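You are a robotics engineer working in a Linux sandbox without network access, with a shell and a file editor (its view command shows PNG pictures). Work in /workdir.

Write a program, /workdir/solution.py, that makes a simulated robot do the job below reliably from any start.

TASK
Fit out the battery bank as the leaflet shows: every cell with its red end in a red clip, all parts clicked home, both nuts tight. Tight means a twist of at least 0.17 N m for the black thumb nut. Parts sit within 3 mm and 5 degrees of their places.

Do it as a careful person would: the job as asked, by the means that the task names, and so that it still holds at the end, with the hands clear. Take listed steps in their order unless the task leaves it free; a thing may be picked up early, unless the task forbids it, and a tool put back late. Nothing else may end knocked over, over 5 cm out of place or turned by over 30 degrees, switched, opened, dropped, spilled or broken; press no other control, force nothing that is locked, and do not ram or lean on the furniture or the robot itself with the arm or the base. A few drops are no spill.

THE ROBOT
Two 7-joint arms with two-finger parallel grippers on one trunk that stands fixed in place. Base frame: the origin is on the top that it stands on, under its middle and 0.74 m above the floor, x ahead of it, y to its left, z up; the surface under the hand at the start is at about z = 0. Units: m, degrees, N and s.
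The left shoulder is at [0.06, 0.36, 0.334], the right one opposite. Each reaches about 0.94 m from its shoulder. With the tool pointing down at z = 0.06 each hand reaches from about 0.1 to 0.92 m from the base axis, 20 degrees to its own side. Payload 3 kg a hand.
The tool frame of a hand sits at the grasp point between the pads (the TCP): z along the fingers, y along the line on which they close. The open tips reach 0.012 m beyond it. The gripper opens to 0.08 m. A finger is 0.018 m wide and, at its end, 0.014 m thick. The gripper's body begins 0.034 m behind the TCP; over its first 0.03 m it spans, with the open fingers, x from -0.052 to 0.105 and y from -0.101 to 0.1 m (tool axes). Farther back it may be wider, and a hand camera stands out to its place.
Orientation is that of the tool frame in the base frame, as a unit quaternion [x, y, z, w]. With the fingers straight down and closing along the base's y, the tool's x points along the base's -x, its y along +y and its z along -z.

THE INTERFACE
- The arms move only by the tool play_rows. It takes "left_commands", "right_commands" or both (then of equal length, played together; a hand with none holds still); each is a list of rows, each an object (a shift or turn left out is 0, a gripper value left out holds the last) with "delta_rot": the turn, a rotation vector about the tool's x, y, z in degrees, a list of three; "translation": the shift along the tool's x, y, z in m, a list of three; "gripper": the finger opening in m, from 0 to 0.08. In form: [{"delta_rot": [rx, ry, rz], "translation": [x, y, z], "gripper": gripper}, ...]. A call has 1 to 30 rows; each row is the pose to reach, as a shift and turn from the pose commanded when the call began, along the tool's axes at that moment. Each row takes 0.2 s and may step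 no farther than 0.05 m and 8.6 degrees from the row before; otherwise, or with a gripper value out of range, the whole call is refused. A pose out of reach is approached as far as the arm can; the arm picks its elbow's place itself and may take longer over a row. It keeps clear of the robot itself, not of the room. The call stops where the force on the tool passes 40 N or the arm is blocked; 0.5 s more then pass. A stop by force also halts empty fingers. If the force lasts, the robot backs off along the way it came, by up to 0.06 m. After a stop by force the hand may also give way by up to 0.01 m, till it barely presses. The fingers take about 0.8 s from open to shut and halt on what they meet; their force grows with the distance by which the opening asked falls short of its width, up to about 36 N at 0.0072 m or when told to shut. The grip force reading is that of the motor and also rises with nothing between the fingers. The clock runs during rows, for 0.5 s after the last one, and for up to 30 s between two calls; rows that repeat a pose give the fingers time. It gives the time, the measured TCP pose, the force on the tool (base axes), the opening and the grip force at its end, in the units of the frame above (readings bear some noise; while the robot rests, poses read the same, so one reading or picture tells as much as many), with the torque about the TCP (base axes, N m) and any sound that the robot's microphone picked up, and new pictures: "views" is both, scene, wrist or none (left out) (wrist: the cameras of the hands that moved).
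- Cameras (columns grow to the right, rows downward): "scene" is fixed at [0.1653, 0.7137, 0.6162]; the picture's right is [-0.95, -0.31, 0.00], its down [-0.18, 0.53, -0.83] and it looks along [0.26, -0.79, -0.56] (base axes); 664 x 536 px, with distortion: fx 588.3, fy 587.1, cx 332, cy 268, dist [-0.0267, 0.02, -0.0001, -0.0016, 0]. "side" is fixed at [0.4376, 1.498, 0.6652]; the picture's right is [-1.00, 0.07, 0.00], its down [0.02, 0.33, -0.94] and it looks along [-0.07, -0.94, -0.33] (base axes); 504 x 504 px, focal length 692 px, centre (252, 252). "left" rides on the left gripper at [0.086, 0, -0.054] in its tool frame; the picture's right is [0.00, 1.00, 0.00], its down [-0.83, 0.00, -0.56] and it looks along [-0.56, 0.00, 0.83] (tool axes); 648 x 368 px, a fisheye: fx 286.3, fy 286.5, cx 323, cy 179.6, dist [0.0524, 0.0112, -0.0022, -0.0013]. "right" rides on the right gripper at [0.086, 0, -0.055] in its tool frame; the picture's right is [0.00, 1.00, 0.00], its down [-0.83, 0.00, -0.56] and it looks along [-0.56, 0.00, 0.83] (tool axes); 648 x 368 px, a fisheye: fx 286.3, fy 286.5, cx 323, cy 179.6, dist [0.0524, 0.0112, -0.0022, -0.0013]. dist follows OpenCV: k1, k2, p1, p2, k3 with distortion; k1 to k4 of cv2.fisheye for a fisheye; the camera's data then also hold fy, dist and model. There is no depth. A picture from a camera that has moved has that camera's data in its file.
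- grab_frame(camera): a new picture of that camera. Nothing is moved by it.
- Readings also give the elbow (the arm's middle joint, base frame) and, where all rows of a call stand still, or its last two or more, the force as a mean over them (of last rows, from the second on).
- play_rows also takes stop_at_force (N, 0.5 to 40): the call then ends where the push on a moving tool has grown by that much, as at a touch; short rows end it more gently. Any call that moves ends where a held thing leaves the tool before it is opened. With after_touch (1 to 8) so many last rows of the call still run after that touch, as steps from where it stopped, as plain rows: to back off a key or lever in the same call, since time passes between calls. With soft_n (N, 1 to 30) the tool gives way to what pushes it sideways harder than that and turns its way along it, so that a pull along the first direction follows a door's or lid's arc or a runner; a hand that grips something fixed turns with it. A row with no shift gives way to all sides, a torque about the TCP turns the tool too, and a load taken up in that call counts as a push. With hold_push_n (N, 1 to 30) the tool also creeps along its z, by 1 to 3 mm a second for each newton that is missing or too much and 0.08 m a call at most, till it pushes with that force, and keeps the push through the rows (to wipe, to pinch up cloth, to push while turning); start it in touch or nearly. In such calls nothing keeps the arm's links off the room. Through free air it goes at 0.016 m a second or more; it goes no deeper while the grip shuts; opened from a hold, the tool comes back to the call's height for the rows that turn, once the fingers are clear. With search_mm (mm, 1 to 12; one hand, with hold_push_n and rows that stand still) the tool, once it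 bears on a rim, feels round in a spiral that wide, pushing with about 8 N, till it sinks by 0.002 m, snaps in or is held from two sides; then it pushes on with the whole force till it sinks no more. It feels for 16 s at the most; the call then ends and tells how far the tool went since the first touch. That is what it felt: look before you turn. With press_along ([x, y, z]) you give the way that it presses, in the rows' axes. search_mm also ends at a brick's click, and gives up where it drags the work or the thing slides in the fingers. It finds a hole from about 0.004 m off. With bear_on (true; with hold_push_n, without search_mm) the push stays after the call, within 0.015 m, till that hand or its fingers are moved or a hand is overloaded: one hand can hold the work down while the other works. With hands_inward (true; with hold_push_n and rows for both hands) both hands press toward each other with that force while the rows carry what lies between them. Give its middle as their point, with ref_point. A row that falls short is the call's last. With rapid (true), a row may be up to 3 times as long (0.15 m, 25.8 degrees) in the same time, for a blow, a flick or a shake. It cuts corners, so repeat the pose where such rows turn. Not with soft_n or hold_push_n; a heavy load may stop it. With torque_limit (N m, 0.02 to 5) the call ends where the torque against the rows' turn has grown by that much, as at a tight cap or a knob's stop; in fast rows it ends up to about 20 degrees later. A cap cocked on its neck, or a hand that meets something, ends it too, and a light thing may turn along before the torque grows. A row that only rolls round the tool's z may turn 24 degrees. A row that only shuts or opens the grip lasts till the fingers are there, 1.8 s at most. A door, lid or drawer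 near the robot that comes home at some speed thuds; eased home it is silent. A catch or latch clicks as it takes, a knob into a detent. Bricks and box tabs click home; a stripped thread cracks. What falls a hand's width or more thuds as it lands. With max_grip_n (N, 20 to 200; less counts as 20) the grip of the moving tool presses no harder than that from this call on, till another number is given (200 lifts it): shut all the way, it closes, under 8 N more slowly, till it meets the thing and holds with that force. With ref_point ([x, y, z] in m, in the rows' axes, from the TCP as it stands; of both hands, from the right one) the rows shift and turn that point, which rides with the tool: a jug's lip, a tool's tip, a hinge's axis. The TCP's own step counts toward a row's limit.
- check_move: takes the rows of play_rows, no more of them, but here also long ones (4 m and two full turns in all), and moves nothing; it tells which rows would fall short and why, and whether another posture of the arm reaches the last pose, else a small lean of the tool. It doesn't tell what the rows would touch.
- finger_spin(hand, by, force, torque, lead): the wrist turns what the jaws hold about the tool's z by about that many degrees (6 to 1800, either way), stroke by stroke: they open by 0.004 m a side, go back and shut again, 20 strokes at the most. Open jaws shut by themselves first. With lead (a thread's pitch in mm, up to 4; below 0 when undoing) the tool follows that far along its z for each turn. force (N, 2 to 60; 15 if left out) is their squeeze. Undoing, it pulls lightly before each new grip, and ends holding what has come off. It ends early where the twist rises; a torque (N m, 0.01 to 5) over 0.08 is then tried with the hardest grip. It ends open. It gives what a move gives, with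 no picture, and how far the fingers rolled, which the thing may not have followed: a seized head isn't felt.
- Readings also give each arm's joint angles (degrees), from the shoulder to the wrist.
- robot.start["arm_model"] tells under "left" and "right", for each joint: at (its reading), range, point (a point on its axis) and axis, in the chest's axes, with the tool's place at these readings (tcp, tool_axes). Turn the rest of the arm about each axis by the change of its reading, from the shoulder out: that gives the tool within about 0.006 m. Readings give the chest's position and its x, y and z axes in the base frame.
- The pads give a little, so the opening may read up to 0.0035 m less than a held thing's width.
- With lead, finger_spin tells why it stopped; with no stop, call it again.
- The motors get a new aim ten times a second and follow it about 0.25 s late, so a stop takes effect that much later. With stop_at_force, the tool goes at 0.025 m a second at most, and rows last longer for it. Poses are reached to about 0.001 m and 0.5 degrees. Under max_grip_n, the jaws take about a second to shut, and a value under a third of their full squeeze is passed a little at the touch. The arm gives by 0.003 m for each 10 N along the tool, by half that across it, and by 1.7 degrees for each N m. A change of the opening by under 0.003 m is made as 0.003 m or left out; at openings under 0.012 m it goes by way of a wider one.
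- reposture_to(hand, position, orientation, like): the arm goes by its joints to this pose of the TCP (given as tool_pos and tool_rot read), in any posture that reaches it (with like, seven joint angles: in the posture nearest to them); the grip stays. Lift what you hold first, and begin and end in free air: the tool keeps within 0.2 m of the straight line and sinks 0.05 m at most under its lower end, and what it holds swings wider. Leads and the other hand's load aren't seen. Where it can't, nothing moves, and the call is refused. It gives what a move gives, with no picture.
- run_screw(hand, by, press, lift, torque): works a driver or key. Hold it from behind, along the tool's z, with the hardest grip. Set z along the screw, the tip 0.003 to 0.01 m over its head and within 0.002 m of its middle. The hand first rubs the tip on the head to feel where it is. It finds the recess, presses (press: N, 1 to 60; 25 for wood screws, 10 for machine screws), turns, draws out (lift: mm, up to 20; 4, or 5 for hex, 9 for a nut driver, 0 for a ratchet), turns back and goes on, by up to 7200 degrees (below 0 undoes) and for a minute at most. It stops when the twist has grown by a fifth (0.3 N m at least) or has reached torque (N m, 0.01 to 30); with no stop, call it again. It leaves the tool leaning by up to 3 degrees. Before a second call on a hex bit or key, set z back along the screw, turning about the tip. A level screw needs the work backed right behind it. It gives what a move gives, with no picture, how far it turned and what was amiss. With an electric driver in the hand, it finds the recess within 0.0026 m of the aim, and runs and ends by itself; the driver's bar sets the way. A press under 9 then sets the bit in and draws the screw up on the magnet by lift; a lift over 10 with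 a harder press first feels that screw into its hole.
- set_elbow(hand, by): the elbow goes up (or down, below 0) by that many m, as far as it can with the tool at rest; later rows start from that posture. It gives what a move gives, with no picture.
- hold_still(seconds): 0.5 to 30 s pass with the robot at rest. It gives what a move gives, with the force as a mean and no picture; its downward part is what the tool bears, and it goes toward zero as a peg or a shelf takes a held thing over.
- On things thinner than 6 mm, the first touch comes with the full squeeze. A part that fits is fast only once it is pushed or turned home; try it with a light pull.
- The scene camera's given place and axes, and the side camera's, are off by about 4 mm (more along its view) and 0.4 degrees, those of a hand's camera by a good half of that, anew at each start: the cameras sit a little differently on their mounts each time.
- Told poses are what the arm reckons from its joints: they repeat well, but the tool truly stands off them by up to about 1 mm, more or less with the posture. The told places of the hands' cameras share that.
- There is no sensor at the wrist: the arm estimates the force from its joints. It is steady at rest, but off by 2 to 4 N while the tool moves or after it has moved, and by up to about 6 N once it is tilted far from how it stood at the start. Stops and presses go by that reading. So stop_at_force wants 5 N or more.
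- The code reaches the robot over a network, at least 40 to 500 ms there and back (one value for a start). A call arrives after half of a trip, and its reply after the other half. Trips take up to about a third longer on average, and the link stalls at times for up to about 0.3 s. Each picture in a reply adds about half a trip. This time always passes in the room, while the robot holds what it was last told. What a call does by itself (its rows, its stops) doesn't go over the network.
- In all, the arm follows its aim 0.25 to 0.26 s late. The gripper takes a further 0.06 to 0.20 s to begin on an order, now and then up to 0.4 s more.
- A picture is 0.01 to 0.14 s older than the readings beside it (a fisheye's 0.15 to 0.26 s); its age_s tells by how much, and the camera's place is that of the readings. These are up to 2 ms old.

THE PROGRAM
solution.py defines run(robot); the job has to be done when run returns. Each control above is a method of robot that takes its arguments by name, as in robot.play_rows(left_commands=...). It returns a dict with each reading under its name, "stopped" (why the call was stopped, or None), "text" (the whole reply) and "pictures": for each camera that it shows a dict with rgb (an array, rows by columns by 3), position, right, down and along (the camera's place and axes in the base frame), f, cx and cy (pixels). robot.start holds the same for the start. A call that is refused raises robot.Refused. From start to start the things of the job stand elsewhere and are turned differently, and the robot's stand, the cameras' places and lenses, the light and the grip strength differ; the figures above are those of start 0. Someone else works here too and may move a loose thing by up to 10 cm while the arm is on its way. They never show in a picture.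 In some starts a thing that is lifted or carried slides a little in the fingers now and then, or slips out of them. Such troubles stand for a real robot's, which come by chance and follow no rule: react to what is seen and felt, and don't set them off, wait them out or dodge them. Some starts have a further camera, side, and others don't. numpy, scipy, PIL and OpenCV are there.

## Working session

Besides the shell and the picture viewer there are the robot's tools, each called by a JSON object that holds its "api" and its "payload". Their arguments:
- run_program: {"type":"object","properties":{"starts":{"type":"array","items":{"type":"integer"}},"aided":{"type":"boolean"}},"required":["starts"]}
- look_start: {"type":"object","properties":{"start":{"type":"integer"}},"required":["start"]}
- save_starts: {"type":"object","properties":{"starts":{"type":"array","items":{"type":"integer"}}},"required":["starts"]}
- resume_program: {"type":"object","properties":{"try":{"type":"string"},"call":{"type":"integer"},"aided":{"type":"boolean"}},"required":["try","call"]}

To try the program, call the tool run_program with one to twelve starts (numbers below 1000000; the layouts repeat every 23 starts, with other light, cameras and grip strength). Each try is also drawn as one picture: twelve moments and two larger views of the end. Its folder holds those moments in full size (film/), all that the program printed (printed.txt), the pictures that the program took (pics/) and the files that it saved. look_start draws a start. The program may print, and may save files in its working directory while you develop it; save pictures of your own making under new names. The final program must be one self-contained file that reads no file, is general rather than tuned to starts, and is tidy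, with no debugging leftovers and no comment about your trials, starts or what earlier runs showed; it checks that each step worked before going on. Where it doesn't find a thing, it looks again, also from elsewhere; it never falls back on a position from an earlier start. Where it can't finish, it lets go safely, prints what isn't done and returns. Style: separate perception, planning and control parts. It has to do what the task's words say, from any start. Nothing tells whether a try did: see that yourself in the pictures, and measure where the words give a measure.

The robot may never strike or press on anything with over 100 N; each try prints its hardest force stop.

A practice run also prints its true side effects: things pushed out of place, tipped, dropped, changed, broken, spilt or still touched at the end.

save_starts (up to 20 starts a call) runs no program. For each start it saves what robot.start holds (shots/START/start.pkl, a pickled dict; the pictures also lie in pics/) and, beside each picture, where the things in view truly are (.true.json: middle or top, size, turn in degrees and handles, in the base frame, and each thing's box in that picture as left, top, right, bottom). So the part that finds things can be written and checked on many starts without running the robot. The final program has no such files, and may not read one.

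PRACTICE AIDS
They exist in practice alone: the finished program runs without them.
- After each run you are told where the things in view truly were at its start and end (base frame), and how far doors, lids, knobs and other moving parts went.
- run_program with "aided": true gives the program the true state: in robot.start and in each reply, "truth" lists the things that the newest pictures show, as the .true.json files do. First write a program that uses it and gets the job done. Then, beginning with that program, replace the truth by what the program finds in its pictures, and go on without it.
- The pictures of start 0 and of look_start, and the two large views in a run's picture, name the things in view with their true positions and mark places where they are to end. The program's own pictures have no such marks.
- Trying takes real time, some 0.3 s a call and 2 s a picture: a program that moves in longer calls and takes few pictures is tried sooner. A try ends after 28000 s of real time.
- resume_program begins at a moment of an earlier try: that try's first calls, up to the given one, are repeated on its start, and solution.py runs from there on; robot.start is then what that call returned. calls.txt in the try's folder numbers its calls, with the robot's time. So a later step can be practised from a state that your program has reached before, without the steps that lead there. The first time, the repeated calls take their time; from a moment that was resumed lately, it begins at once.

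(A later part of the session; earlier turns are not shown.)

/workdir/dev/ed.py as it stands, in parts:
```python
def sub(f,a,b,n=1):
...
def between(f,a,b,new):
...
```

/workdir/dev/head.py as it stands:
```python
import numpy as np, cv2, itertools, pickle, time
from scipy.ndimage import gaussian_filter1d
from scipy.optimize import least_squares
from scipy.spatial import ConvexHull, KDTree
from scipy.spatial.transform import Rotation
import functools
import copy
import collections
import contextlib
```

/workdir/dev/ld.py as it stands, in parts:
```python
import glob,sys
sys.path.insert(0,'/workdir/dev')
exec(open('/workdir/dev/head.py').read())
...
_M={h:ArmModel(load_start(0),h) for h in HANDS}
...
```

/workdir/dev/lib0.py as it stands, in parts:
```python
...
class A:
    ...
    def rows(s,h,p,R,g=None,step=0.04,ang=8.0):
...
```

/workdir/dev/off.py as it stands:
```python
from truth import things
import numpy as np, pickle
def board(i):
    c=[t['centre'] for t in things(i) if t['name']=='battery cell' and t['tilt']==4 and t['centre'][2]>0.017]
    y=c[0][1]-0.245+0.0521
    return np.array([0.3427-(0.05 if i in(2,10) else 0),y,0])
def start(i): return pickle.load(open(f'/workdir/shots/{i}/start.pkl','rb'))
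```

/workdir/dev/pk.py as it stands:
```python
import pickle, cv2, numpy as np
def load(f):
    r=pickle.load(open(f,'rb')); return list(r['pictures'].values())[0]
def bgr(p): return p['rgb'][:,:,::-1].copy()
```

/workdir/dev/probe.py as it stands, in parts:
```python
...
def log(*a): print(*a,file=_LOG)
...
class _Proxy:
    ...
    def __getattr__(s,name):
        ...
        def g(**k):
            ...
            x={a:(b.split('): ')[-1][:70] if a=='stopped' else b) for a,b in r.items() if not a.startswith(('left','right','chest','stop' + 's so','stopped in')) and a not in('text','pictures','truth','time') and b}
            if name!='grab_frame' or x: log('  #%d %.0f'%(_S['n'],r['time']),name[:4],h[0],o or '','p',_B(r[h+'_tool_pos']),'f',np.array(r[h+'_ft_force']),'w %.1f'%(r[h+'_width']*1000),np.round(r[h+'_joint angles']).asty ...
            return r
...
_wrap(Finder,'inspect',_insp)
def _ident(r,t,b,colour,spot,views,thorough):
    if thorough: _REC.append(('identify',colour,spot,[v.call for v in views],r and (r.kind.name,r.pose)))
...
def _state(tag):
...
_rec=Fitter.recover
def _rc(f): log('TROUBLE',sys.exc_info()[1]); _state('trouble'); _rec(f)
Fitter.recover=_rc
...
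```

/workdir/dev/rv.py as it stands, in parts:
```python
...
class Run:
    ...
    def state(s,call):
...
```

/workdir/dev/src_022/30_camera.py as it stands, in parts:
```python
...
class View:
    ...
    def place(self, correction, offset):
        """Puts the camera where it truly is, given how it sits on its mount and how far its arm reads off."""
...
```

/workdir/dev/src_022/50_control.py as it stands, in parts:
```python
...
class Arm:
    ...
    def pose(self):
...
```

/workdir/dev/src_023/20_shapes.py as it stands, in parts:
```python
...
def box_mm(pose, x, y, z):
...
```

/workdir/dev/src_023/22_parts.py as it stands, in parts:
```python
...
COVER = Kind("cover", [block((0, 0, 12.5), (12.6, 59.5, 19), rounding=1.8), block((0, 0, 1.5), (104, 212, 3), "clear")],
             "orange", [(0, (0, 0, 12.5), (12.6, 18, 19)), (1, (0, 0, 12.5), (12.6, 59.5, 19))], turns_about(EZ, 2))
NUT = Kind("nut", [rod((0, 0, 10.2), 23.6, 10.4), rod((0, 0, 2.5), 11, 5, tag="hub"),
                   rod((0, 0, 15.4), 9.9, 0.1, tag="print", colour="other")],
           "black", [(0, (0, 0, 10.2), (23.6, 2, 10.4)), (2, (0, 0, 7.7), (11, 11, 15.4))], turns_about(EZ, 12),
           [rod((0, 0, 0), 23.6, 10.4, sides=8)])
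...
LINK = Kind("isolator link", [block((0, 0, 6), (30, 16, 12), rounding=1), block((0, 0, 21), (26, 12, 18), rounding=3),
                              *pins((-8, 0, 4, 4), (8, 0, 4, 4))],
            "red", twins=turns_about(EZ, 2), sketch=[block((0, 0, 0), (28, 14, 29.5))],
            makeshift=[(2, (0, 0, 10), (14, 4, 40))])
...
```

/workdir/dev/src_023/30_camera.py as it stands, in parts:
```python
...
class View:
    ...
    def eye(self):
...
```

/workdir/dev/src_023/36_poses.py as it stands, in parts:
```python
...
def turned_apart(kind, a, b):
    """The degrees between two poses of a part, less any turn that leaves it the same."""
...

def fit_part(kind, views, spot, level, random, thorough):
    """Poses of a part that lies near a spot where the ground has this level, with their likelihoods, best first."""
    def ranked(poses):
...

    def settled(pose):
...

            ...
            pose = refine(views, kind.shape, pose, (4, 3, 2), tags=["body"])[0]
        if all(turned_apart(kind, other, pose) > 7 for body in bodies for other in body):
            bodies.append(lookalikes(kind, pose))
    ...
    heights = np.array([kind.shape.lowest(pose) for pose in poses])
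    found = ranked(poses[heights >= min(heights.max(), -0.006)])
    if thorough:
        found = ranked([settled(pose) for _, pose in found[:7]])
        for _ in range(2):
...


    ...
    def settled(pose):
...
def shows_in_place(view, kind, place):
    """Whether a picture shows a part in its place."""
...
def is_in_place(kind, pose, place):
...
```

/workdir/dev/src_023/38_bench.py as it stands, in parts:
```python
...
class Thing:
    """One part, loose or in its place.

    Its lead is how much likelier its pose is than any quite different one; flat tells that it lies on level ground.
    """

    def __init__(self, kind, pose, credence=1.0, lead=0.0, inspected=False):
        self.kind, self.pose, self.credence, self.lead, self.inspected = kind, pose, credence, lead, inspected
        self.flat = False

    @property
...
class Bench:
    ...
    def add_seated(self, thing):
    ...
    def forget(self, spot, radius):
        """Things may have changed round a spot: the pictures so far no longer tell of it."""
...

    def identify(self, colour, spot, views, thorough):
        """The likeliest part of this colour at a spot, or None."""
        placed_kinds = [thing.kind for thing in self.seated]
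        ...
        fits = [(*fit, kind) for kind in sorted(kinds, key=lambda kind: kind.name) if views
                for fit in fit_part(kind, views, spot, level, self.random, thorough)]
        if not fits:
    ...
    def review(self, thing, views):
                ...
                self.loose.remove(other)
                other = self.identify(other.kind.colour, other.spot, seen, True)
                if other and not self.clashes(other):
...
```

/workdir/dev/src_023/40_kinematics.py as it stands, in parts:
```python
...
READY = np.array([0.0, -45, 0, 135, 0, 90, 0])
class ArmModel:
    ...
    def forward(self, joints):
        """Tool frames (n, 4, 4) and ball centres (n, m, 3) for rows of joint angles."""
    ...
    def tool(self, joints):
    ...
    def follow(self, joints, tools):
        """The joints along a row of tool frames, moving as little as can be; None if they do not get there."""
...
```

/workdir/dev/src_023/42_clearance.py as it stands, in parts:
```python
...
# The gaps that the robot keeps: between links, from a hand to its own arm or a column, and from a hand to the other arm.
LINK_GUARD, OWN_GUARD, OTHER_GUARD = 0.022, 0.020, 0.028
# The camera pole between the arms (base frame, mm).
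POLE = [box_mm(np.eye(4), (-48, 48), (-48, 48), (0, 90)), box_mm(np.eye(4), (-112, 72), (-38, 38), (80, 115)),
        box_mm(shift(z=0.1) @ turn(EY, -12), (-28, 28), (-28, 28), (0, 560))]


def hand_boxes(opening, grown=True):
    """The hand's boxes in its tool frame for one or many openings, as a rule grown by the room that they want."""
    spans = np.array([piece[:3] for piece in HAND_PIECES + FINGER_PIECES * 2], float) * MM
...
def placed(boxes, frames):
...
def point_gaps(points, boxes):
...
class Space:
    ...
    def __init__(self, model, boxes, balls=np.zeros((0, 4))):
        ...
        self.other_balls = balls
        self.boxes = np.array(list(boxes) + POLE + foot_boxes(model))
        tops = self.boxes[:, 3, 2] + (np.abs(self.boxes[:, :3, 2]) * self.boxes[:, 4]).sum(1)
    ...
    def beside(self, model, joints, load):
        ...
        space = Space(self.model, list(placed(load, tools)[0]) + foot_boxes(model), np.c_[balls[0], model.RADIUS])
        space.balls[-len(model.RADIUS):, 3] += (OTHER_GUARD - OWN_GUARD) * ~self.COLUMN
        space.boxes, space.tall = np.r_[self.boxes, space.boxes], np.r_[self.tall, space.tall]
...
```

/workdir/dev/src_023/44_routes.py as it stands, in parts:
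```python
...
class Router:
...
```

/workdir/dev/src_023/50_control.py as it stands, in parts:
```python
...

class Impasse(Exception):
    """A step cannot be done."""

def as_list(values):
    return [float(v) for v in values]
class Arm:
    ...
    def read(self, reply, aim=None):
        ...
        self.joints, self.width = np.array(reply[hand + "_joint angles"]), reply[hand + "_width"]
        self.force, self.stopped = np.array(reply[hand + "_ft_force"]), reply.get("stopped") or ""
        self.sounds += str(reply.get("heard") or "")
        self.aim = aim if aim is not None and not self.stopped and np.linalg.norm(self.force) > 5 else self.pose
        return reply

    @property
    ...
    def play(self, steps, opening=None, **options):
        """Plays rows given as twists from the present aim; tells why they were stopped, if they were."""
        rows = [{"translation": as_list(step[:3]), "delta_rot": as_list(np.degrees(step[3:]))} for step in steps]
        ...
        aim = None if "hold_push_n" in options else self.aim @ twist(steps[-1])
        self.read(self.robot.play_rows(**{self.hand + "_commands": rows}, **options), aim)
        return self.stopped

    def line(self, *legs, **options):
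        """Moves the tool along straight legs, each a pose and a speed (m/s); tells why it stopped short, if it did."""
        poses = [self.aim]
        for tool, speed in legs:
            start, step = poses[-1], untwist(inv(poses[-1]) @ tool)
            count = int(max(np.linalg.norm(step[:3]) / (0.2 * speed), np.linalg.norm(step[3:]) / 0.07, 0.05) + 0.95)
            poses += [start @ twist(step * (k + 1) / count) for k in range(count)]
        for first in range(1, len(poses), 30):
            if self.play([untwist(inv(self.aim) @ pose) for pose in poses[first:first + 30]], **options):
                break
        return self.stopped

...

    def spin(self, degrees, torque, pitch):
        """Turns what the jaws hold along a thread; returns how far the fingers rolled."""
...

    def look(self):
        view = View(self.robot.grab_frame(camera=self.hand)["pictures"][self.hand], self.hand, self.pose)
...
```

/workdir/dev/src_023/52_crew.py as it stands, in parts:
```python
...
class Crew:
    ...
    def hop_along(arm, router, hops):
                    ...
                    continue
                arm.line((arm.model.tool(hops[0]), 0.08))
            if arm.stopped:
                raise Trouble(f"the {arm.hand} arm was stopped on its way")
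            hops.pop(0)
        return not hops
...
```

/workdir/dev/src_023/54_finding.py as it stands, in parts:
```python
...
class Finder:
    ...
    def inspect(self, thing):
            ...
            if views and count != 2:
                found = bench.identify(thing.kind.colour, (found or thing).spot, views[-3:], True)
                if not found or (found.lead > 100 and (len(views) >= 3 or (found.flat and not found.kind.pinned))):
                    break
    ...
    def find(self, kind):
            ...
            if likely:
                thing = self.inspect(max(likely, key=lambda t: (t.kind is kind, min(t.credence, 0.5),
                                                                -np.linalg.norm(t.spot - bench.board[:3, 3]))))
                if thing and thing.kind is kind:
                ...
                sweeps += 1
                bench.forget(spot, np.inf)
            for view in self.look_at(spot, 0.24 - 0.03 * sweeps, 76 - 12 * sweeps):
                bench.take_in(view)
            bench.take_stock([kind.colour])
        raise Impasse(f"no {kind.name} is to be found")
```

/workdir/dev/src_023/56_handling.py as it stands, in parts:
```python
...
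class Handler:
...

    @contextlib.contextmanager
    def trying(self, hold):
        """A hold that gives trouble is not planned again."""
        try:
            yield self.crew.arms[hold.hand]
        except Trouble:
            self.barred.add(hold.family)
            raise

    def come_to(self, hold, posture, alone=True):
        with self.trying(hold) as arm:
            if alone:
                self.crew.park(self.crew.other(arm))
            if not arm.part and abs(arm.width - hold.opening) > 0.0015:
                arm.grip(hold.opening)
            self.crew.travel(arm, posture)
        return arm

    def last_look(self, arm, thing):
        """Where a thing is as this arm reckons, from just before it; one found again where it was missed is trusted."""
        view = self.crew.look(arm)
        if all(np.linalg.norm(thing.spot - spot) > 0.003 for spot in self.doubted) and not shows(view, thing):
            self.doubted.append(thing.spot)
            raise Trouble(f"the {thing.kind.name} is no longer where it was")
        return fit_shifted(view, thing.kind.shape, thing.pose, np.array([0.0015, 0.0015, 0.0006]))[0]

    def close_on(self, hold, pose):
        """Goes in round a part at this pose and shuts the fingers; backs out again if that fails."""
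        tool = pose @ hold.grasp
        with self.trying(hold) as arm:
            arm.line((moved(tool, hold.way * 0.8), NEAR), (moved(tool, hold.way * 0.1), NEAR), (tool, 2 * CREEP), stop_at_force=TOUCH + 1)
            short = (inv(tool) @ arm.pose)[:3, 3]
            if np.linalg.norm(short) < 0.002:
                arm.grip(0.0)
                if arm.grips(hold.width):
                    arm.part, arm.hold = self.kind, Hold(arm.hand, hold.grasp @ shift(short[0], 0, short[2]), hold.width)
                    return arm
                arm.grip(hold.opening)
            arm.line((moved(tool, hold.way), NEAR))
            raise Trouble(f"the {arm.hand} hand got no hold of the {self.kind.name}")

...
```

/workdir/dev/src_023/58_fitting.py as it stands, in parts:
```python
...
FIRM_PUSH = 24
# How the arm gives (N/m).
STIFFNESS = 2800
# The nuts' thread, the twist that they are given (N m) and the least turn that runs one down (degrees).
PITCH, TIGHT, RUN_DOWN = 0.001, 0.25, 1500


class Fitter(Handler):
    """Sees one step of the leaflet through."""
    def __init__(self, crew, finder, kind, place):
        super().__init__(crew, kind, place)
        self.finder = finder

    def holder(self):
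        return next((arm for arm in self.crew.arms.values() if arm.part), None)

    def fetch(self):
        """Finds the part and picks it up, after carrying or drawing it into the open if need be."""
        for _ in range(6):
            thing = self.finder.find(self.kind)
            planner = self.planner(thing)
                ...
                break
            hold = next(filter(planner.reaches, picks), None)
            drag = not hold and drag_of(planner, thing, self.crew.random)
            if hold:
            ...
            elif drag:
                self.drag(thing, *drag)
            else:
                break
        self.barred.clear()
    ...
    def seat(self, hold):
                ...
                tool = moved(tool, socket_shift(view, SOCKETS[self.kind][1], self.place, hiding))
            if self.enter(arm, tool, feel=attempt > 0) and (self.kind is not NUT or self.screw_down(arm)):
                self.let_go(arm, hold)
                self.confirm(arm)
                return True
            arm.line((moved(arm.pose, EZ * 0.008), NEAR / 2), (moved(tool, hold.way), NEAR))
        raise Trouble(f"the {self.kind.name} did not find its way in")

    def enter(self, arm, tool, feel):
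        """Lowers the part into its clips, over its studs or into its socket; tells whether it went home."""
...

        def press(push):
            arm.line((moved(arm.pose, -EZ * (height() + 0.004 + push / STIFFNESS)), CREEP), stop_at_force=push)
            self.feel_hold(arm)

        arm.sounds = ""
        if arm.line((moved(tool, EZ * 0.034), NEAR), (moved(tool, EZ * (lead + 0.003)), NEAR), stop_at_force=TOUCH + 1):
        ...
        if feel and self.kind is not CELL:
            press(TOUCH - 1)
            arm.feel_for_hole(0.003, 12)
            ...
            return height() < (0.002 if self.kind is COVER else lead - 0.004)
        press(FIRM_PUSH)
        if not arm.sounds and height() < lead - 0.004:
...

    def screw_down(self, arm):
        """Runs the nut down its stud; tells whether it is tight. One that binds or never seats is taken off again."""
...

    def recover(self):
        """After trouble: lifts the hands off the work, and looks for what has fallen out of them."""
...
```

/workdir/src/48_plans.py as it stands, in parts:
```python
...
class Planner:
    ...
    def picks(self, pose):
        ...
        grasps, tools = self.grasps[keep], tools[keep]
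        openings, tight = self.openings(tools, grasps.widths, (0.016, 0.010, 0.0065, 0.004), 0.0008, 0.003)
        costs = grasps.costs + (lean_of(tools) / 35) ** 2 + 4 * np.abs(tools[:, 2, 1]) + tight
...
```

```bash
cd /workdir; cat > /tmp/e2.py <<'E'
import sys; sys.path.insert(0,'/workdir/dev')
from ed import *
f='50_control.py'
sub(f,'''class Impasse(Exception):''','''class Missing(Trouble):
    """A part is not where it was thought to be."""


class Impasse(Exception):''')
sub(f,'''def as_list(values):''','''# How the arm gives (N/m).
STIFFNESS = 2800


def as_list(values):''')
sub(f,'''        self.force, self.stopped = np.array(reply[hand + "_ft_force"]), reply.get("stopped") or ""
        self.sounds += str(reply.get("heard") or "")
''','''        self.force, self.torque = np.array(reply[hand + "_ft_force"]), np.array(reply[hand + "_wrist_torque"])
        self.stopped = reply.get("stopped") or ""
        self.sounds += str(reply.get("heard") or "")
''')
sub(f,'''else self.pose
        return reply
''','''else self.pose
''')
sub(f,'''        self.read(self.robot.play_rows(**{self.hand + "_commands": rows}, **options), aim)
        return self.stopped

    def line(self, *legs, **options):
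        """Moves the tool along straight legs, each a pose and a speed (m/s); tells why it stopped short, if it did."""
''','''        try:
            self.read(self.robot.play_rows(**{self.hand + "_commands": rows}, **options), aim)
        except self.robot.Refused as refusal:
            raise Trouble(f"the {self.hand} arm refused a move") from refusal

    def line(self, *legs, pace=4, **options):
        """Moves the tool along straight legs, each a pose and a speed (m/s), turning by the pace (degrees a row) at most.

        Tells why it stopped short, if it did.
        """
''')
sub(f,'''"""Plays rows given as twists from the present aim; tells why they were stopped, if they were."""''','''"""Plays rows given as twists from the present aim."""''')
sub(f,'''np.linalg.norm(step[3:]) / 0.07, 0.05)''','''np.linalg.norm(step[3:]) / np.radians(pace), 0.05)''')
sub(f,'''            if self.play([untwist(inv(self.aim) @ pose) for pose in poses[first:first + 30]], **options):
                break
''','''            rows = poses[first:first + 30]
            self.play([untwist(inv(self.aim) @ pose) for pose in rows], **options)
            distance, angle = gap(self.pose, rows[-1])
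            if not self.stopped and (distance > 0.003 + np.linalg.norm(self.force) / STIFFNESS or angle > 4):
                self.stopped, self.aim = "it fell short", self.pose
            if self.stopped:
                break
''')
between(f,'''    def spin(self''','''    def look(self)''','')
f='52_crew.py'
sub(f,'''                arm.line((arm.model.tool(hops[0]), 0.08))
''','''                arm.line((arm.model.tool(hops[0]), 0.08))
                if "force" not in arm.stopped and (arm.stopped or np.abs(arm.joints - hops[0]).max() > 15):
                    return False
''')
f='56_handling.py'
sub(f,'''raise Trouble(f"the {thing.kind.name} is no longer where it was")''','''raise Missing(f"the {thing.kind.name} is no longer where it was")''')
sub(f,'''raise Trouble(f"the {arm.hand} hand got no hold of the {self.kind.name}")''','''raise Missing(f"the {arm.hand} hand got no hold of the {self.kind.name}")''')
f='58_fitting.py'
between(f,'''# How the arm gives''','''class Fitter''','''# The nuts' thread, the twist that they are given and the least that they need (N m), and the turn that runs one down.
PITCH, TIGHTENING, TIGHT, RUN_DOWN = 0.001, 0.28, 0.17, 2150


''')
sub(f,'''        self.finder = finder
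''','''        self.finder = finder
        # Whether the part was left at its place, whether it was felt to go home, and how far it was screwed down.
        self.entered, self.home, self.turned = False, False, 0
''')
sub(f,'''            if self.enter(arm, tool, feel=attempt > 0) and (self.kind is not NUT or self.screw_down(arm)):
                self.let_go(arm, hold)
                self.confirm(arm)
                return True
            arm.line((moved(arm.pose, EZ * 0.008), NEAR / 2), (moved(tool, hold.way), NEAR))
''','''            self.entered = True
            self.home = self.enter(arm, tool, feel=attempt > 0)
            if self.home:
                self.let_go(arm, hold)
                return True
            arm.line((moved(arm.pose, EZ * 0.008), NEAR / 2), (moved(tool, hold.way), NEAR))
            self.feel_hold(arm)
            self.entered = False
''')
between(f,'''    def screw_down(self''','''    def recover(self''','''    @contextlib.contextmanager
    def holding_in_place(self, hold, height):
        """Grasps the part where it was left, about this high over its place, and lets go of it afterwards."""
        if not hold:
            self.barred.clear()
            raise Trouble(f"no hand gets at the {self.kind.name} in its place")
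        self.come_to(hold, hold.path[0])
        arm = self.close_on(hold, moved(self.place, EZ * height))
        try:
            with self.trying(hold):
                yield arm
        finally:
            self.let_go(arm, hold)

    def push_home(self):
        """Gives a part that was left in its clips or its socket another firm push."""
        planner = self.planner()
        seats = [seat for hand in HANDS for seat in planner.reached_seats(hand)]
        with self.holding_in_place(min(seats, key=lambda seat: seat.cost, default=None), 0.002) as arm:
            arm.sounds = ""
            self.press(arm, 0.012, TOUCH if self.kind is COVER else FIRM_PUSH + 8)
            self.home |= "snap" in arm.sounds

    def screw_down(self):
        """Turns the nut, stroke by stroke, till the wrist feels the twist that makes it tight."""
        planner = self.planner()
        hold = turning_hold(planner)
        with self.holding_in_place(hold, 0) as arm:
            angle = 0
            while self.turned < 2.5 * RUN_DOWN:
                arm.grip(hold.opening)
                start, length = stroke_from(planner.spaces[arm.hand], arm.joints, hand_boxes(hold.opening))
                angle += start
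                if length < SHORT_STROKE or arm.line((screwed(hold.tool, angle), NEAR), pace=8, stop_at_force=20):
                    raise Trouble(f"the {arm.hand} arm has no room to turn the nut")
                arm.grip(NUT_WIDTH - 0.005)
                if not arm.grips(NUT_WIDTH):
                    raise Missing("the nut is not on its stud")
                before, slack = arm.pose, arm.torque[2]
                sunk = moved(screwed(hold.tool, angle + length), -EZ * (0.001 + PITCH * length / 360))
                arm.line((sunk, NEAR), pace=8, torque_limit=TIGHTENING, stop_at_force=25)
                made = gap(before, arm.pose)[1]
                angle, self.turned = angle + made, self.turned + made
                if "torque" in arm.stopped and abs(arm.torque[2] - slack) > TIGHT + 0.03:
                    return
                if arm.stopped and "torque" not in arm.stopped:
                    raise Trouble(f"the {arm.hand} hand was stopped in turning the nut")
        raise Impasse("the nut turns without getting tight")

    def seen_in_place(self):
        """Checks by eye that the part is in its place."""
        spot = apply(self.place, self.kind.middle)
        views = [self.crew.look(min(self.crew.arms.values(), key=lambda arm: np.linalg.norm(arm.pose[:3, 3] - spot)))]
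        while not shows_in_place(views[-1], self.kind, self.place):
            more = self.finder.look_at(spot, 0.13, 55, views) if len(views) < 3 else []
            if not more:
                thing = self.bench.identify(self.kind.colour, spot, views, True)
                return bool(thing) and thing.kind is self.kind and is_in_place(self.kind, thing.pose, self.place)
            views += more
        return True

    def finish(self):
        """Sees to it that a part which was left at its place is tight or clicked home."""
        if self.kind is NUT:
            self.screw_down()
            if not (self.seen_in_place() or self.turned > 0.8 * RUN_DOWN):
                raise Trouble("the nut binds before it is down")
        elif not (self.home and self.seen_in_place()):
            self.push_home()
            if not (self.home or self.seen_in_place()):
                raise Missing(f"the {self.kind.name} is not seen in its place")
        self.bench.add_seated(Thing(self.kind, self.place))

''')
sub(f,'''        def press(push):
            arm.line((moved(arm.pose, -EZ * (height() + 0.004 + push / STIFFNESS)), CREEP), stop_at_force=push)
            self.feel_hold(arm)

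''','')
sub(f,'''    def enter(self, arm, tool, feel):''','''    def press(self, arm, depth, push):
        """Goes down by this much and some more, till the push is felt."""
        arm.line((moved(arm.pose, -EZ * (depth + 0.004 + push / STIFFNESS)), CREEP), stop_at_force=push)
        self.feel_hold(arm)

    def enter(self, arm, tool, feel):''')
sub(f,''' press(TOUCH''',''' self.press(arm, height(), TOUCH''',0)
sub(f,''' press(FIRM''',''' self.press(arm, height(), FIRM''',0)
between(f,'''    def recover(self''',None,'''    def recover(self, trouble):
        """After trouble: lifts the hands off the work, and looks for what has fallen out of them or is missing."""
        for arm in self.crew.arms.values():
            if arm.pose[2, 3] < 0.075:
                arm.line((moved(arm.pose, EZ * 0.03), NEAR / 2), stop_at_force=15)
        arm, lost_at = self.holder(), None
        if arm:
            arm.grip(0.0)
            if arm.width < EMPTY:
                arm.part = arm.hold = None
                lost_at = None if self.entered else arm.pose[:3, 3]
            else:
                self.entered = False
        elif self.entered and isinstance(trouble, Missing):
            self.entered, self.home, self.turned, lost_at = False, False, 0, self.place[:3, 3]
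        if lost_at is not None:
            self.bench.forget(lost_at, np.inf)
            self.finder.look_round(lost_at * [1, 1, 0])

    def see_through(self):
        """Tries till the part is in its place; a part that is held amiss, or gave trouble twice, is picked up anew."""
        mishaps, trouble = 0, None
        for _ in range(12):
            try:
                if trouble:
                    self.recover(trouble)
                arm = self.holder()
                if arm and (mishaps > 1 or not arm.grips(arm.hold.width)):
                    self.set_down(arm)
                if not (self.entered or self.holder()):
                    mishaps = 0
                    self.fetch()
                if not self.entered:
                    self.deliver()
                return self.finish()
            except (Trouble, ArithmeticError, LookupError, ValueError) as error:
                print(f"Trying again: {error}.")
                mishaps, trouble = mishaps + 1, error
        if self.holder():
            with contextlib.suppress(Trouble):
                self.set_down(self.holder())
        raise Impasse(f"the {self.kind.name} could not be put in its place")
''')
f='/workdir/dev/probe.py'
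sub(f,'''def _rc(f): log('TROUBLE',sys.exc_info()[1]); _state('trouble'); _rec(f)''','''def _rc(f,e): log('TROUBLE',e,'' if isinstance(e,Trouble) else ''.join(traceback.format_exception(e))); _state('trouble'); _rec(f,e)''')
sub(f,''''w %.1f'%(r[h+'_width']*1000),np.round(r[h+'_joint angles']).astype(int) if name[:4]=='repo' else '',''',''''w %.1f'%(r[h+'_width']*1000),np.round(r[h+'_joint angles']).astype(int) if name[:4]=='repo' or k.get('stop_at_force')==20 or 'torque_limit' in k else '','tz %.3f'%r[h+'_wrist_torque'][2] if _S.get('step') in (7,8) and rows else '',''')
E
python /tmp/e2.py; cat src/31_colour.py | head -40
```

```text
# ======================================================================================
# Perception: colours
# ======================================================================================

# A hue is the logarithms of red over green and of blue over green. Each colour runs along a line
# of hues, from pale in a glare to deep in the shade.
HUES = {"wood": [(0.2, -0.31), (0.37, -0.65)], "grey": [(-0.03, -0.2), (0.0, 0.0), (0.12, -0.18)],
        "teal": [(-0.3, -0.05), (-1.6, -0.03)], "blue": [(-0.1, 0.25), (-0.3, 0.45), (-0.9, 0.62)],
        "green": [(-0.15, -0.24), (-0.45, -0.55), (-1.2, -0.9)], "purple": [(0.2, 0.2), (0.6, 0.75)],
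        "red": [(0.6, -0.1), (1.1, -0.17), (1.7, -0.4)], "yellow": [(0.14, -0.55), (0.23, -0.95), (0.26, -2.2)],
        "orange": [(0.36, -0.25), (0.62, -0.6), (0.75, -1.05), (0.82, -1.8)]}
WOOD_HUE = np.array([0.255, -0.4])


@functools.cache
def hue_table(colour):
    """For a grid of hues: from -1 (plainly another colour) to 1 (plainly this one)."""
    grid = np.stack(np.meshgrid(*[np.linspace(-2.5, 2.5, 251)] * 2), -1)
    away = {}
    for name, line in HUES.items():
        points = np.concatenate([np.linspace(a, b, 30) for a, b in zip(line, line[1:])])
        away[name] = KDTree(points).query(grid)[0]
    own = np.minimum(away.pop("wood"), away.pop("grey")) if colour == "plain" else away.pop(colour)
    return np.clip((np.min(list(away.values()), 0) - own) / 0.1, -1, 1).astype(np.float32)


@remembered
def hues(view):
    """Per pixel: its hue and the logarithm of its brightness over the wood's. The wood shows the camera's cast."""
    r, g, b = cv2.split(np.log(cv2.GaussianBlur(view.rgb, (0, 0), 0.9) + 4))
    raw = np.dstack([r - g, b - g, np.maximum(np.maximum(r, g), b)])
    some = raw[::4, ::4].reshape(-1, 3)
    wood = some[(np.abs(some[:, :2] - WOOD_HUE) < [0.13, 0.2]).all(1) & (some[:, 2] > 3.5)]
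    return (raw - (np.median(wood, 0) - [*WOOD_HUE, 0] if len(wood) > 400 else [0, 0, 4.8])).astype(np.float32)


@remembered
def against_wood(view):
```

```bash
cd /workdir; cat > /tmp/e3.py <<'E'
import sys; sys.path.insert(0,'/workdir/dev')
from ed import *
f='58_fitting.py'
between(f,'''    def seen_in_place(self)''','''    def finish(self)''','''    def is_seen(self, height=0.0):
        """Checks by eye that the part is in its place, or this high over it."""
        pose = moved(self.place, EZ * height)
        spot = apply(pose, self.kind.middle)
        views = [self.crew.look(min(self.crew.arms.values(), key=lambda arm: np.linalg.norm(arm.pose[:3, 3] - spot)))]
        while not shows_in_place(views[-1], self.kind, pose):
            more = self.finder.look_at(spot, 0.13, 55, views) if len(views) < 3 else []
            if not more:
                thing = self.bench.identify(self.kind.colour, spot, views, True)
                return bool(thing) and thing.kind is self.kind and is_in_place(self.kind, thing.pose, pose)
            views += more
        return True

''')
sub(f,'seen_in_place()','is_seen()',0)
sub(f,'''        elif self.entered and isinstance(trouble, Missing):
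            self.entered, self.home, self.turned, lost_at = False, False, 0, self.place[:3, 3]
''','''        elif self.entered and isinstance(trouble, Missing):
            if not self.is_seen(PITCH * max(RUN_DOWN - self.turned, 0) / 360 * (self.kind is NUT)):
                self.entered, self.home, self.turned, lost_at = False, False, 0, self.place[:3, 3]
''')
sub(f,'''            angle = 0
            while self.turned < 2.5 * RUN_DOWN:
                arm.grip(hold.opening)
''','''            angle, tight = 0, 0
            while self.turned < 2.5 * RUN_DOWN:
                arm.grip(hold.opening)
''')
sub(f,'''                if "torque" in arm.stopped and abs(arm.torque[2] - slack) > TIGHT + 0.03:
                    return
''','''                tight = tight + 1 if "torque" in arm.stopped else 0
                if tight == 3:
                    return
''')
E
python /tmp/e3.py; cat > dev/z1.py <<'E'
from rv import *
from ld import _M
R=Run('023_start32'); st=R.state(10**6); b=R.bench(10**6)
q=np.array([42,56,40,87,-44,38,-173.]); m=_M['left']; T,balls=m.forward(q)
print('tool',T[0,:3,3]*1000,'lean',lean_of(T))
o=_M['right']; To,ob=o.forward(READY)
d=np.linalg.norm(balls[0][:,None]-ob[0][None],axis=-1)-m.RADIUS[:,None]-m.RADIUS[None]
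i,j=np.unravel_index(d.argmin(),d.shape); print('link-link',d.min()*1000,m.LINK[i],m.LINK[j])
mv=placed(hand_boxes(0.009,False),T)
print('hand-other balls',[(m.LINK[j],round(float(ball_gaps(mv,ob[0][j:j+1],m.RADIUS[j:j+1])[0]*1000))) for j in range(10)])
print('links-other hand',(point_gaps(balls[0],placed(hand_boxes(0.08,False),To)[0]).min(1)-m.RADIUS).min()*1000, 'right tool',To[0,:3,3]*1000)
print('pole',(point_gaps(balls[0],np.array(POLE)).min(1)-m.RADIUS).min()*1000)
E
python dev/z1.py; grep -n "REFUSED" runs/023_start32/log.txt | cut -c1-200 | head; 
```

```text
tool [ 254.389  -362.5158   96.94  ] lean [14.8416]
link-link 39.50482670700906 7 1
hand-other balls [(np.int64(0), 55), (np.int64(0), 31), (np.int64(0), 25), (np.int64(0), 112), (np.int64(1), 32), (np.int64(1), 32), (np.int64(1), 45), (np.int64(1), 79), (np.int64(1), 122), (np.int64(1), 108)]
links-other hand 124.75984623746169 right tool [ 366.7906 -360.1     491.0821]
pole 199.68793477962004
131:  #132 REFUSED reposture_to right it found no way there; nothing moved [  5.   8. -20. 149. 148.   1. -47.]
154:  #152 REFUSED reposture_to right it found no way there; nothing moved [ 114.   11. -107.  157.   47.    6.   69.]
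180:  #175 REFUSED reposture_to right it found no way there; nothing moved [-94.   4.  59. 151. -33.   3. -25.]
181:  #176 REFUSED reposture_to right it found no way there; nothing moved [-53.   2.  44. 158. -91.  -2. -27.]
199:  #192 REFUSED reposture_to left it found no way there; nothing moved [  45.   16.   16.  127.   79.   16. -104.]
211:  #203 REFUSED reposture_to right it found no way there; nothing moved [-90. -27.  95. 152.  63.  37.  40.]
482:  #459 REFUSED reposture_to left it found no way there; nothing moved [ 19.  29.  35. 118. 103.  41.  70.]
668:  #629 REFUSED reposture_to left it found no way there; nothing moved [  24.   26.   39.  106.    6.   40. -109.]
671:  #632 REFUSED reposture_to left it found no way there; nothing moved [  42.   56.   40.   87.  -44.   38. -173.]
673:  #634 REFUSED reposture_to left it found no way there; nothing moved [  42.   56.   40.   87.  -44.   38. -173.]
```

```bash
cd /workdir; sed -n '666,684p' runs/023_start32/log.txt | cut -c1-230; grep -c REFUSED runs/023_start*/log.txt;  grep -c " repo " runs/023_start*/log.txt; sed -n '129,135p;152,157p;178,184p' runs/023_start32/log.txt | cut -c1-170
```

```text
plan yellow fuse 1 [('l', 29, None, False), ('l', 29, 39, 15)] 0.0s
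  #628 1548 repo r  p [ 24.1  87.1 491.4] f [ 1.   0.7 -0.8] w 40.3 [ -1 -45   0 135   0  90  44] 
  #629 REFUSED reposture_to left it found no way there; nothing moved [  24.   26.   39.  106.    6.   40. -109.]
  #630 1552 repo l  p [ 14.4 268.3 215.7] f [2.8 0.7 3. ] w 28.0 [ 16  23  38 119  54  44 -21] 
  #631 1556 repo l  p [ 32.8 207.2 258.6] f [ 0.2 -0.3  1.5] w 28.0 [  22   27   41  106    4   40 -108] 
  #632 REFUSED reposture_to left it found no way there; nothing moved [  42.   56.   40.   87.  -44.   38. -173.]
  #633 1558 repo l  p [-17.  141.2 185.2] f [-0.1 -0.7  1.5] w 28.0 [  32   41   40   97  -20   39 -140] 
  #634 REFUSED reposture_to left it found no way there; nothing moved [  42.   56.   40.   87.  -44.   38. -173.]
  #635 1560 repo l  p [-49.6 112.7 143.2] f [0.2 0.2 0.5] w 28.0 [  37   48   39   92  -31   38 -157] 
  #636 REFUSED reposture_to left it found no way there; nothing moved [  42.   56.   40.   87.  -44.   38. -173.]
  #637 1561 repo l  p [-67.3 100.1 119.8] f [ 0.7 -0.3  1. ] w 28.0 [  40   52   39   90  -37   37 -165] 
  #638 REFUSED reposture_to left it found no way there; nothing moved [  42.   56.   40.   87.  -44.   38. -173.]
  #639 1564 play l {'n': 4, 'd': array([ 2.1, 19.3, 26.8])} p [-81.1  89.6 102.8] f [ 0.2 -0.9  1.2] w 28.0  
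held yellow fuse view 640 [-0.1  0.3 -0.2 -0.3 -2.   0.2] q 0.55 err [-0.4  0.6  0.1] tilt 3/2 0.3s
socket [-0.3  0.5  0. ]
  #641 1565 play l {'stop_at_force': 8, 'n': 4, 'd': array([-6.6,  4.5, 33.3])} p [-81.1  89.6 103. ] f [ 0.1 -0.8  1.3] w 28.0  
  #642 1572 play l {'stop_at_force': 24, 'n': 30, 'd': array([-13.5,  -1.2,  50.8])} p [-81.8  86.2  64.1] f [-2.6 -2.3 23.2] w 28.0  
  #643 1573 play l {'stop_at_force': 24, 'n': 4, 'd': array([-1.8, -0.2,  6.8])} p [-81.9  84.8  63.2] f [-2.5 -3.  30.6] w 28.0  
  #644 1574 play l {'n': 8, 'd': array([ 15.6,   6.5, -50.1])} p [-81.8  85.   63.1] f [-2.6 -3.8 18.8] w 28.0  
runs/023_start26/log.txt:35
runs/023_start32/log.txt:47
runs/023_start35/log.txt:160
runs/023_start37/log.txt:13
runs/023_start26/log.txt:451
runs/023_start32/log.txt:413
runs/023_start35/log.txt:340
runs/023_start37/log.txt:371
plan cell 1 [('r', 21, None, False), ('r', 21, 31, 15)] 0.1s
  #131 269 repo r  p [ 63.6 235.8 148.5] f [-0.4  0.4  1.1] w 19.9 [  18   -6   16  160  107    5 -149] 
  #132 REFUSED reposture_to right it found no way there; nothing moved [  5.   8. -20. 149. 148.   1. -47.]
  #133 272 repo r  p [ 91.1  87.  121.8] f [-1.1 -0.1  0.6] w 19.9 [  7   1   2 154 128   3 -98] 
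  #134 275 repo r  p [ 60.1 -63.6  99.7] f [-0.5  1.4  0.6] w 19.9 [  2   8 -18 149 149   2 -48] 
  #135 276 repo r  p [  82.1 -104.9  156.3] f [ 0.1 -1.  -1. ] w 19.9 [ -8  -5 -24 158 120  28 -52] 
  #136 278 repo r  p [-37.7  37.8  76.2] f [ 1.4 -0.1  1.2] w 19.9 [  6   2  -8 164 149   1 -61] 
  #151 304 play r {'n': 7, 'd': array([ -0.1,  -0.1, -50. ])} p [ 81.2 192.3  74. ] f [-0.8  0.4 -0.3] w 19.9  
plan cell 1 [('r', 21, None, False), ('r', 21, 24, 0)] 0.0s
  #152 REFUSED reposture_to right it found no way there; nothing moved [ 114.   11. -107.  157.   47.    6.   69.]
  #153 307 repo r  p [134.2 126.6 115.4] f [0.  1.1 0.2] w 19.9 [ 74   9 -62 156  27  14  -6] 
  #154 310 repo r  p [167.2  57.3 184.6] f [-0.6  0.7 -0.9] w 19.9 [ 111   12 -104  156   50    7   66] 
  #155 312 repo r  p [ 1.2 39.8 76.8] f [1.3 0.5 0. ] w 19.9 [101   7 -98 173  41  10  52] 
plan cell 1 [('r', 21, None, False), ('r', 21, 24, 0)] 0.0s
  #174 353 repo r  p [-90.7 207.1  88.6] f [ 0.8 -0.3 -1.4] w 19.9 [ -12    0   29  165 -150   -8  -30] 
  #175 REFUSED reposture_to right it found no way there; nothing moved [-94.   4.  59. 151. -33.   3. -25.]
  #176 REFUSED reposture_to right it found no way there; nothing moved [-53.   2.  44. 158. -91.  -2. -27.]
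  #177 355 repo r  p [  3.7 199.8 104.6] f [ 0.8 -1.1  0.3] w 19.9 [ -16    1   20  161 -122   -5  -27] 
  #178 357 repo r  p [101.  126.4 129.3] f [-0.6  0.1  1. ] w 19.9 [-40   2  30 158 -91  -3 -28] 
  #179 361 repo r  p [ 147.2 -159.2  185. ] f [0.3 1.1 1.1] w 19.9 [-91   4  56 152 -29   2 -28] 
```

```bash
cd /workdir; cat > dev/z1.py <<'E'
from rv import *
from ld import _M
np.set_printoptions(precision=0)
R=Run('023_start32'); T0=R.meta[640]['tool']; B=R.state(640)['board']
m=_M['left']; o=_M['right']; ob=o.forward(np.array([-1,-45,0,135,0,90,44.]))[1][0]
for p in [(-67.3,100.1,119.8),(-81.1,89.6,103.),(-81.8,86.2,64.1),(-81.8,85,63.1),(-86,80,57)]:
    T=frame(apply(B,np.array(p)*MM),T0[:3,:3]); q=m.follow(np.array([40,52,39,90,-37,37,-165.]),[T])[0]; balls=m.forward(q)[1][0]
    d=np.linalg.norm(balls[:,None]-ob[None],axis=-1)-m.RADIUS[:,None]-m.RADIUS[None]; i,j=np.unravel_index(d.argmin(),d.shape)
    mv=placed(hand_boxes(0.029,False),T[None])
    g=np.array([[ball_gaps(mv[:,k:k+1],ob[j:j+1],m.RADIUS[j:j+1])[0]*1000 for j in range(10)] for k in range(5)])
    print(p,q,'ll %.0f'%(d.min()*1000),i,j,'hand',g.min(1),g.argmin(1))
print(T0[:3,:3].round(2).tolist())
E
python dev/z1.py; awk '/REFUSED/{n++; if(n==1)s=$0; next} /repo/{if(n){m+=n; n=0}; next} {if(m>3)print m, s; m=0;n=0}' runs/023_start35/log.txt | cut -c1-140 | head
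```

```text
(-67.3, 100.1, 119.8) [  39.   52.   40.   90.  -40.   38. -173.] ll 58 32 11 hand [ 53.  55. 132. 145. 146.] [2 5 2 6 5]
(-81.1, 89.6, 103.0) [  42.   54.   38.   88.  -41.   37. -171.] ll 48 40 5 hand [ 34.  40. 114. 133. 130.] [2 4 2 5 2]
(-81.8, 86.2, 64.1) [  44.   58.   36.   86.  -42.   35. -171.] ll 46 40 5 hand [ 30.  31. 111. 129. 124.] [1 2 1 2 2]
(-81.8, 85, 63.1) [  45.   59.   36.   85.  -42.   35. -171.] ll 46 40 5 hand [ 30.  31. 111. 129. 124.] [1 2 1 2 2]
(-86, 80, 57) [  46.   60.   36.   84.  -43.   35. -170.] ll 42 40 5 hand [ 25.  27. 106. 126. 119.] [1 2 1 2 2]
[[0.07, -1.0, -0.01], [-0.96, -0.06, -0.26], [0.26, 0.02, -0.97]]
4   #318 REFUSED reposture_to left it found no way there; nothing moved [ 13. -64.  49.  79.  27.  56. -73.]
```

```bash
cd /workdir; grep -n "REFUSED" runs/023_start35/log.txt | awk -F: '{print $1}' | tr '\n' ' ' | cut -c1-700; echo; sed -n '330,345p' runs/023_start35/log.txt | cut -c1-150
```

```text
221 223 225 230 231 232 234 236 237 238 240 241 243 244 246 247 249 250 251 252 254 255 257 258 260 261 263 264 266 267 269 270 271 273 274 276 277 279 280 282 283 285 286 288 289 291 292 293 295 296 298 299 301 302 304 305 307 308 310 315 316 318 320 322 323 324 326 327 329 330 332 333 334 335 336 338 339 341 342 344 345 347 348 350 351 359 361 362 364 366 367 368 370 371 373 374 376 377 383 385 386 387 389 391 392 393 395 396 398 399 401 402 404 405 406 408 409 411 412 414 415 417 418 420 421 423 424 426 427 428 430 431 433 434 436 437 439 440 442 443 445 446 448 449 450 451 453 454 456 457 459 460 462 463 465 466 604 646 904 906 

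  #328 REFUSED reposture_to left it found no way there; nothing moved [ 13. -61.  46.  84.  24.  58. -70.]
  #329 471 play l {'n': 7, 'd': array([91.6, -1.3, 35.6])} p [-589.2  -64.4  852.7] f [-0.1 -1.5  1.9] w 79.9  
  #330 REFUSED reposture_to left it found no way there; nothing moved [ 11. -60.  41.  88.  22.  61. -68.]
  #331 REFUSED reposture_to left it found no way there; nothing moved [  3. -45.  16. 115.   3.  84. -55.]
  #332 REFUSED reposture_to left it found no way there; nothing moved [  8. -54.  33.  97.  14.  69. -63.]
  #333 REFUSED reposture_to left it found no way there; nothing moved [ 11. -58.  42.  88.  20.  62. -68.]
  #334 REFUSED reposture_to left it found no way there; nothing moved [ 13. -60.  46.  84.  22.  58. -70.]
  #335 472 play l {'n': 7, 'd': array([100.2,  -1.7,  41.4])} p [-589.2  -64.4  852.7] f [-0.3 -1.4  1.9] w 79.9  
  #336 REFUSED reposture_to left it found no way there; nothing moved [ 11. -58.  42.  88.  20.  62. -68.]
  #337 REFUSED reposture_to left it found no way there; nothing moved [ 13. -60.  46.  84.  22.  58. -70.]
  #338 473 play l {'n': 7, 'd': array([100.2,  -1.7,  41.4])} p [-589.2  -64.4  852.7] f [-0.1 -1.6  2. ] w 79.9  
  #339 REFUSED reposture_to left it found no way there; nothing moved [ 11. -58.  42.  88.  20.  62. -68.]
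  #340 REFUSED reposture_to left it found no way there; nothing moved [ 13. -60.  46.  84.  22.  58. -70.]
  #341 474 play l {'n': 7, 'd': array([100.2,  -1.7,  41.4])} p [-589.2  -64.4  852.7] f [-0.1 -1.4  2. ] w 79.9  
  #342 REFUSED reposture_to left it found no way there; nothing moved [ 11. -58.  42.  88.  20.  62. -68.]
  #343 REFUSED reposture_to left it found no way there; nothing moved [ 13. -60.  46.  84.  22.  58. -70.]
```

```bash
cd /workdir; cat > /tmp/e4.py <<'E'
import sys; sys.path.insert(0,'/workdir/dev')
from ed import *
f='42_clearance.py'
sub(f,'''OTHER_GUARD = 0.022, 0.020, 0.028''','''OTHER_GUARD = 0.022, 0.020, 0.030''')
sub(f,'''+= (OTHER_GUARD - OWN_GUARD) * ~self.COLUMN''','''+= OTHER_GUARD - OWN_GUARD''')
sub(f,'''(-28, 28), (-28, 28), (0, 560))]
''','''(-28, 28), (-28, 28), (0, 560))]
# Where the arms have no business: round the pole's top, overhead and behind the robot.
OFF_LIMITS = [box_mm(np.eye(4), (-500, 60), (-190, 190), (640, 1500)), box_mm(np.eye(4), (-1500, 1500), (-1500, 1500), (950, 1500)),
              box_mm(np.eye(4), (-1500, -380), (-1500, 1500), (0, 1500))]
''')
sub(f,'''np.array(list(boxes) + POLE + foot_boxes(model))''','''np.array(list(boxes) + POLE + OFF_LIMITS + foot_boxes(model))''')
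f='48_plans.py'
sub(f,'''(0.016, 0.010, 0.0065, 0.004), 0.0008, 0.003)''','''(0.016, 0.010, 0.0065, 0.004, 0.003), 0.0002, 0.003)''')
f='38_bench.py'
sub(f,'''Its lead is how much likelier its pose is than any quite different one; flat tells that it lies on level ground.
''','''Its lead is how much likelier its pose is than any quite different one; flat tells that it lies on level ground,
    and awkward that no way was found to take it as it lies.
''')
sub(f,'''        self.flat = False
''','''        self.flat = self.awkward = False
''')
sub(f,'''    def identify(self, colour, spot, views, thorough):
        """The likeliest part of this colour at a spot, or None."""''','''    def identify(self, colour, spot, views, thorough, known=None):
        """The likeliest part of this colour at a spot, or None; a thing that is known to be there is tried first."""''')
sub(f,'''self.random, thorough)]''','''self.random, thorough,
                                    [known.pose] if known and known.kind is kind else [])]''')
sub(f,'''other.spot, seen, True)''','''other.spot, seen, True, other)''')
f='36_poses.py'
sub(f,'''def fit_part(kind, views, spot, level, random, thorough):''','''def fit_part(kind, views, spot, level, random, thorough, guesses=()):''')
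sub(f,'''    found = ranked(poses[heights >= min(heights.max(), -0.006)])
    if thorough:
        found = ranked([settled(pose) for _, pose in found[:7]])''','''    found = ranked(poses[heights >= min(heights.max(), -0.006)])
    if thorough:
        found = ranked([settled(pose) for pose in [pose for _, pose in found[:7]] + list(guesses)])''')
sub(f,'''        if all(turned_apart(kind, other, pose) > 7''','''        if kind is COVER:
            pose = aimed(apply(pose, kind.middle), EZ, pose[:3, 1]) @ frame(-kind.middle)
            pose[2, 3] = max(pose[2, 3], 0)
        if all(turned_apart(kind, other, pose) > 7''')
f='54_finding.py'
sub(f,'''views[-3:], True)
                if not''','''views[-3:], True, found or thing)
                if not''')
sub(f,'''(t.kind is kind, min(t.credence, 0.5),
''','''(t.kind is kind, not t.awkward, min(t.credence, 0.5),
''')
sub(f,'''                bench.forget(spot, np.inf)
''','''                bench.forget(spot, np.inf)
                for thing in bench.loose:
                    thing.inspected &= thing.kind.colour != kind.colour
''')
f='58_fitting.py'
sub(f,'''        for _ in range(6):
            thing = self.finder.find''','''        for _ in range(12):
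            thing = self.finder.find''')
sub(f,'''            hold = next(filter(planner.reaches, picks), None)
''','''            thing.awkward = True
            if any(other.kind is self.kind and other.credence > 0.5 and not other.awkward for other in self.bench.loose):
                continue
            hold = next(filter(planner.reaches, picks), None)
''')
sub(f,'''                self.drag(thing, *drag)
''','''                self.drag(thing, *drag)
                thing.awkward = False
''')
sub('/workdir/dev/probe.py','def _ident(r,t,b,colour,spot,views,thorough):','def _ident(r,t,b,colour,spot,views,thorough,*a):')
E
python /tmp/e4.py; ls dev/z*.py dev/y*.py; cat dev/z9.py | head -20; grep -n "inspect cover\|orange" runs/023_start26/log.txt | cut -c1-200 | head
```

```text
dev/y1.py
dev/y2.py
dev/y3.py
dev/y4.py
dev/y5.py
dev/y6.py
dev/y7.py
dev/y8.py
dev/z1.py
dev/z10.py
dev/z11.py
dev/z12.py
dev/z2.py
dev/z3.py
dev/z4.py
dev/z5.py
dev/z6.py
dev/z7.py
dev/z8.py
dev/z9.py
from feas import *
from feas import _M
for i in map(int,sys.argv[1:]):
    bench=world(i); bench.loose=[]; out=[]
    for kind,pl in STEPS:
        place=bench.board@shift(*np.array(pl)*MM); P=Planner(_M,bench.obstacles(),{h:READY for h in HANDS},kind,place)
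        out.append(kind.name[:2]+':'+'/'.join('%d'%len(P.reached_seats(h)) for h in HANDS)); bench.seated.append(Thing(kind,place))
    print(i,(bench.board[:2,3]*1000).round(),' '.join(out),flush=True)
22:bearings [ 343.8 -347.2    0. ] 22s [('cell', (-222, 183, 11), 1.0), ('cell', (72, 191, 20), 0.8), ('cell', (-4, 191, 18), 0.7), ('cell', (35, 195, 17), 0.8), ('cell', (-43, 195, 16), 0.9), ('cell'
188:inspect orange fuse [ 252.2 -314.     5.9] -> orange fuse [ 252.  -314.4    4.5] cr 1.12 lead 540 flat 1 err [ 0.2  1.3 -0.5] tilt 90/90 4.6s view 182
242:inspect orange fuse [ 225.5 -310.9   21.3] -> orange fuse [ 252.  -314.2    4.5] cr 1.11 lead 527 flat 1 err [ 0.2  1.5 -0.5] tilt 90/90 3.3s view 265
1075:=== step 15 orange fuse call 1017 t 2217
1077:inspect orange fuse [166.4  -2.6  24.1] -> cover [172.  -11.7  12.5] cr 1.23 lead 776 flat 1 err [ 0.8  1.  -0. ] tilt 0/0 0.9s view 1019
1086:inspect orange fuse [ 252.  -314.2    4.5] -> orange fuse [ 252.1 -314.1    4.5] cr 1.14 lead 501 flat 1 err [ 0.3  1.6 -0.5] tilt 90/90 2.7s view 1030
1087:plan orange fuse 8 [('r', 29, 45, 15), ('l', 29, None, False)] 3.8s
1091:last look orange fuse view 1034 [ 1.2 -0.1 -0.1] q 0.84 err [ 1.5  1.5 -0.6] tilt 90/90
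1095:plan orange fuse 1 [('r', 29, None, False), ('l', 9, None, False)] 2.6s
1099:held orange fuse view 1041 [ 0.2 -1.2  0.7 -0.   0.1 -0.2] q 0.72 err [1.8 1.9 1.4] tilt 53/53 0.5s
```

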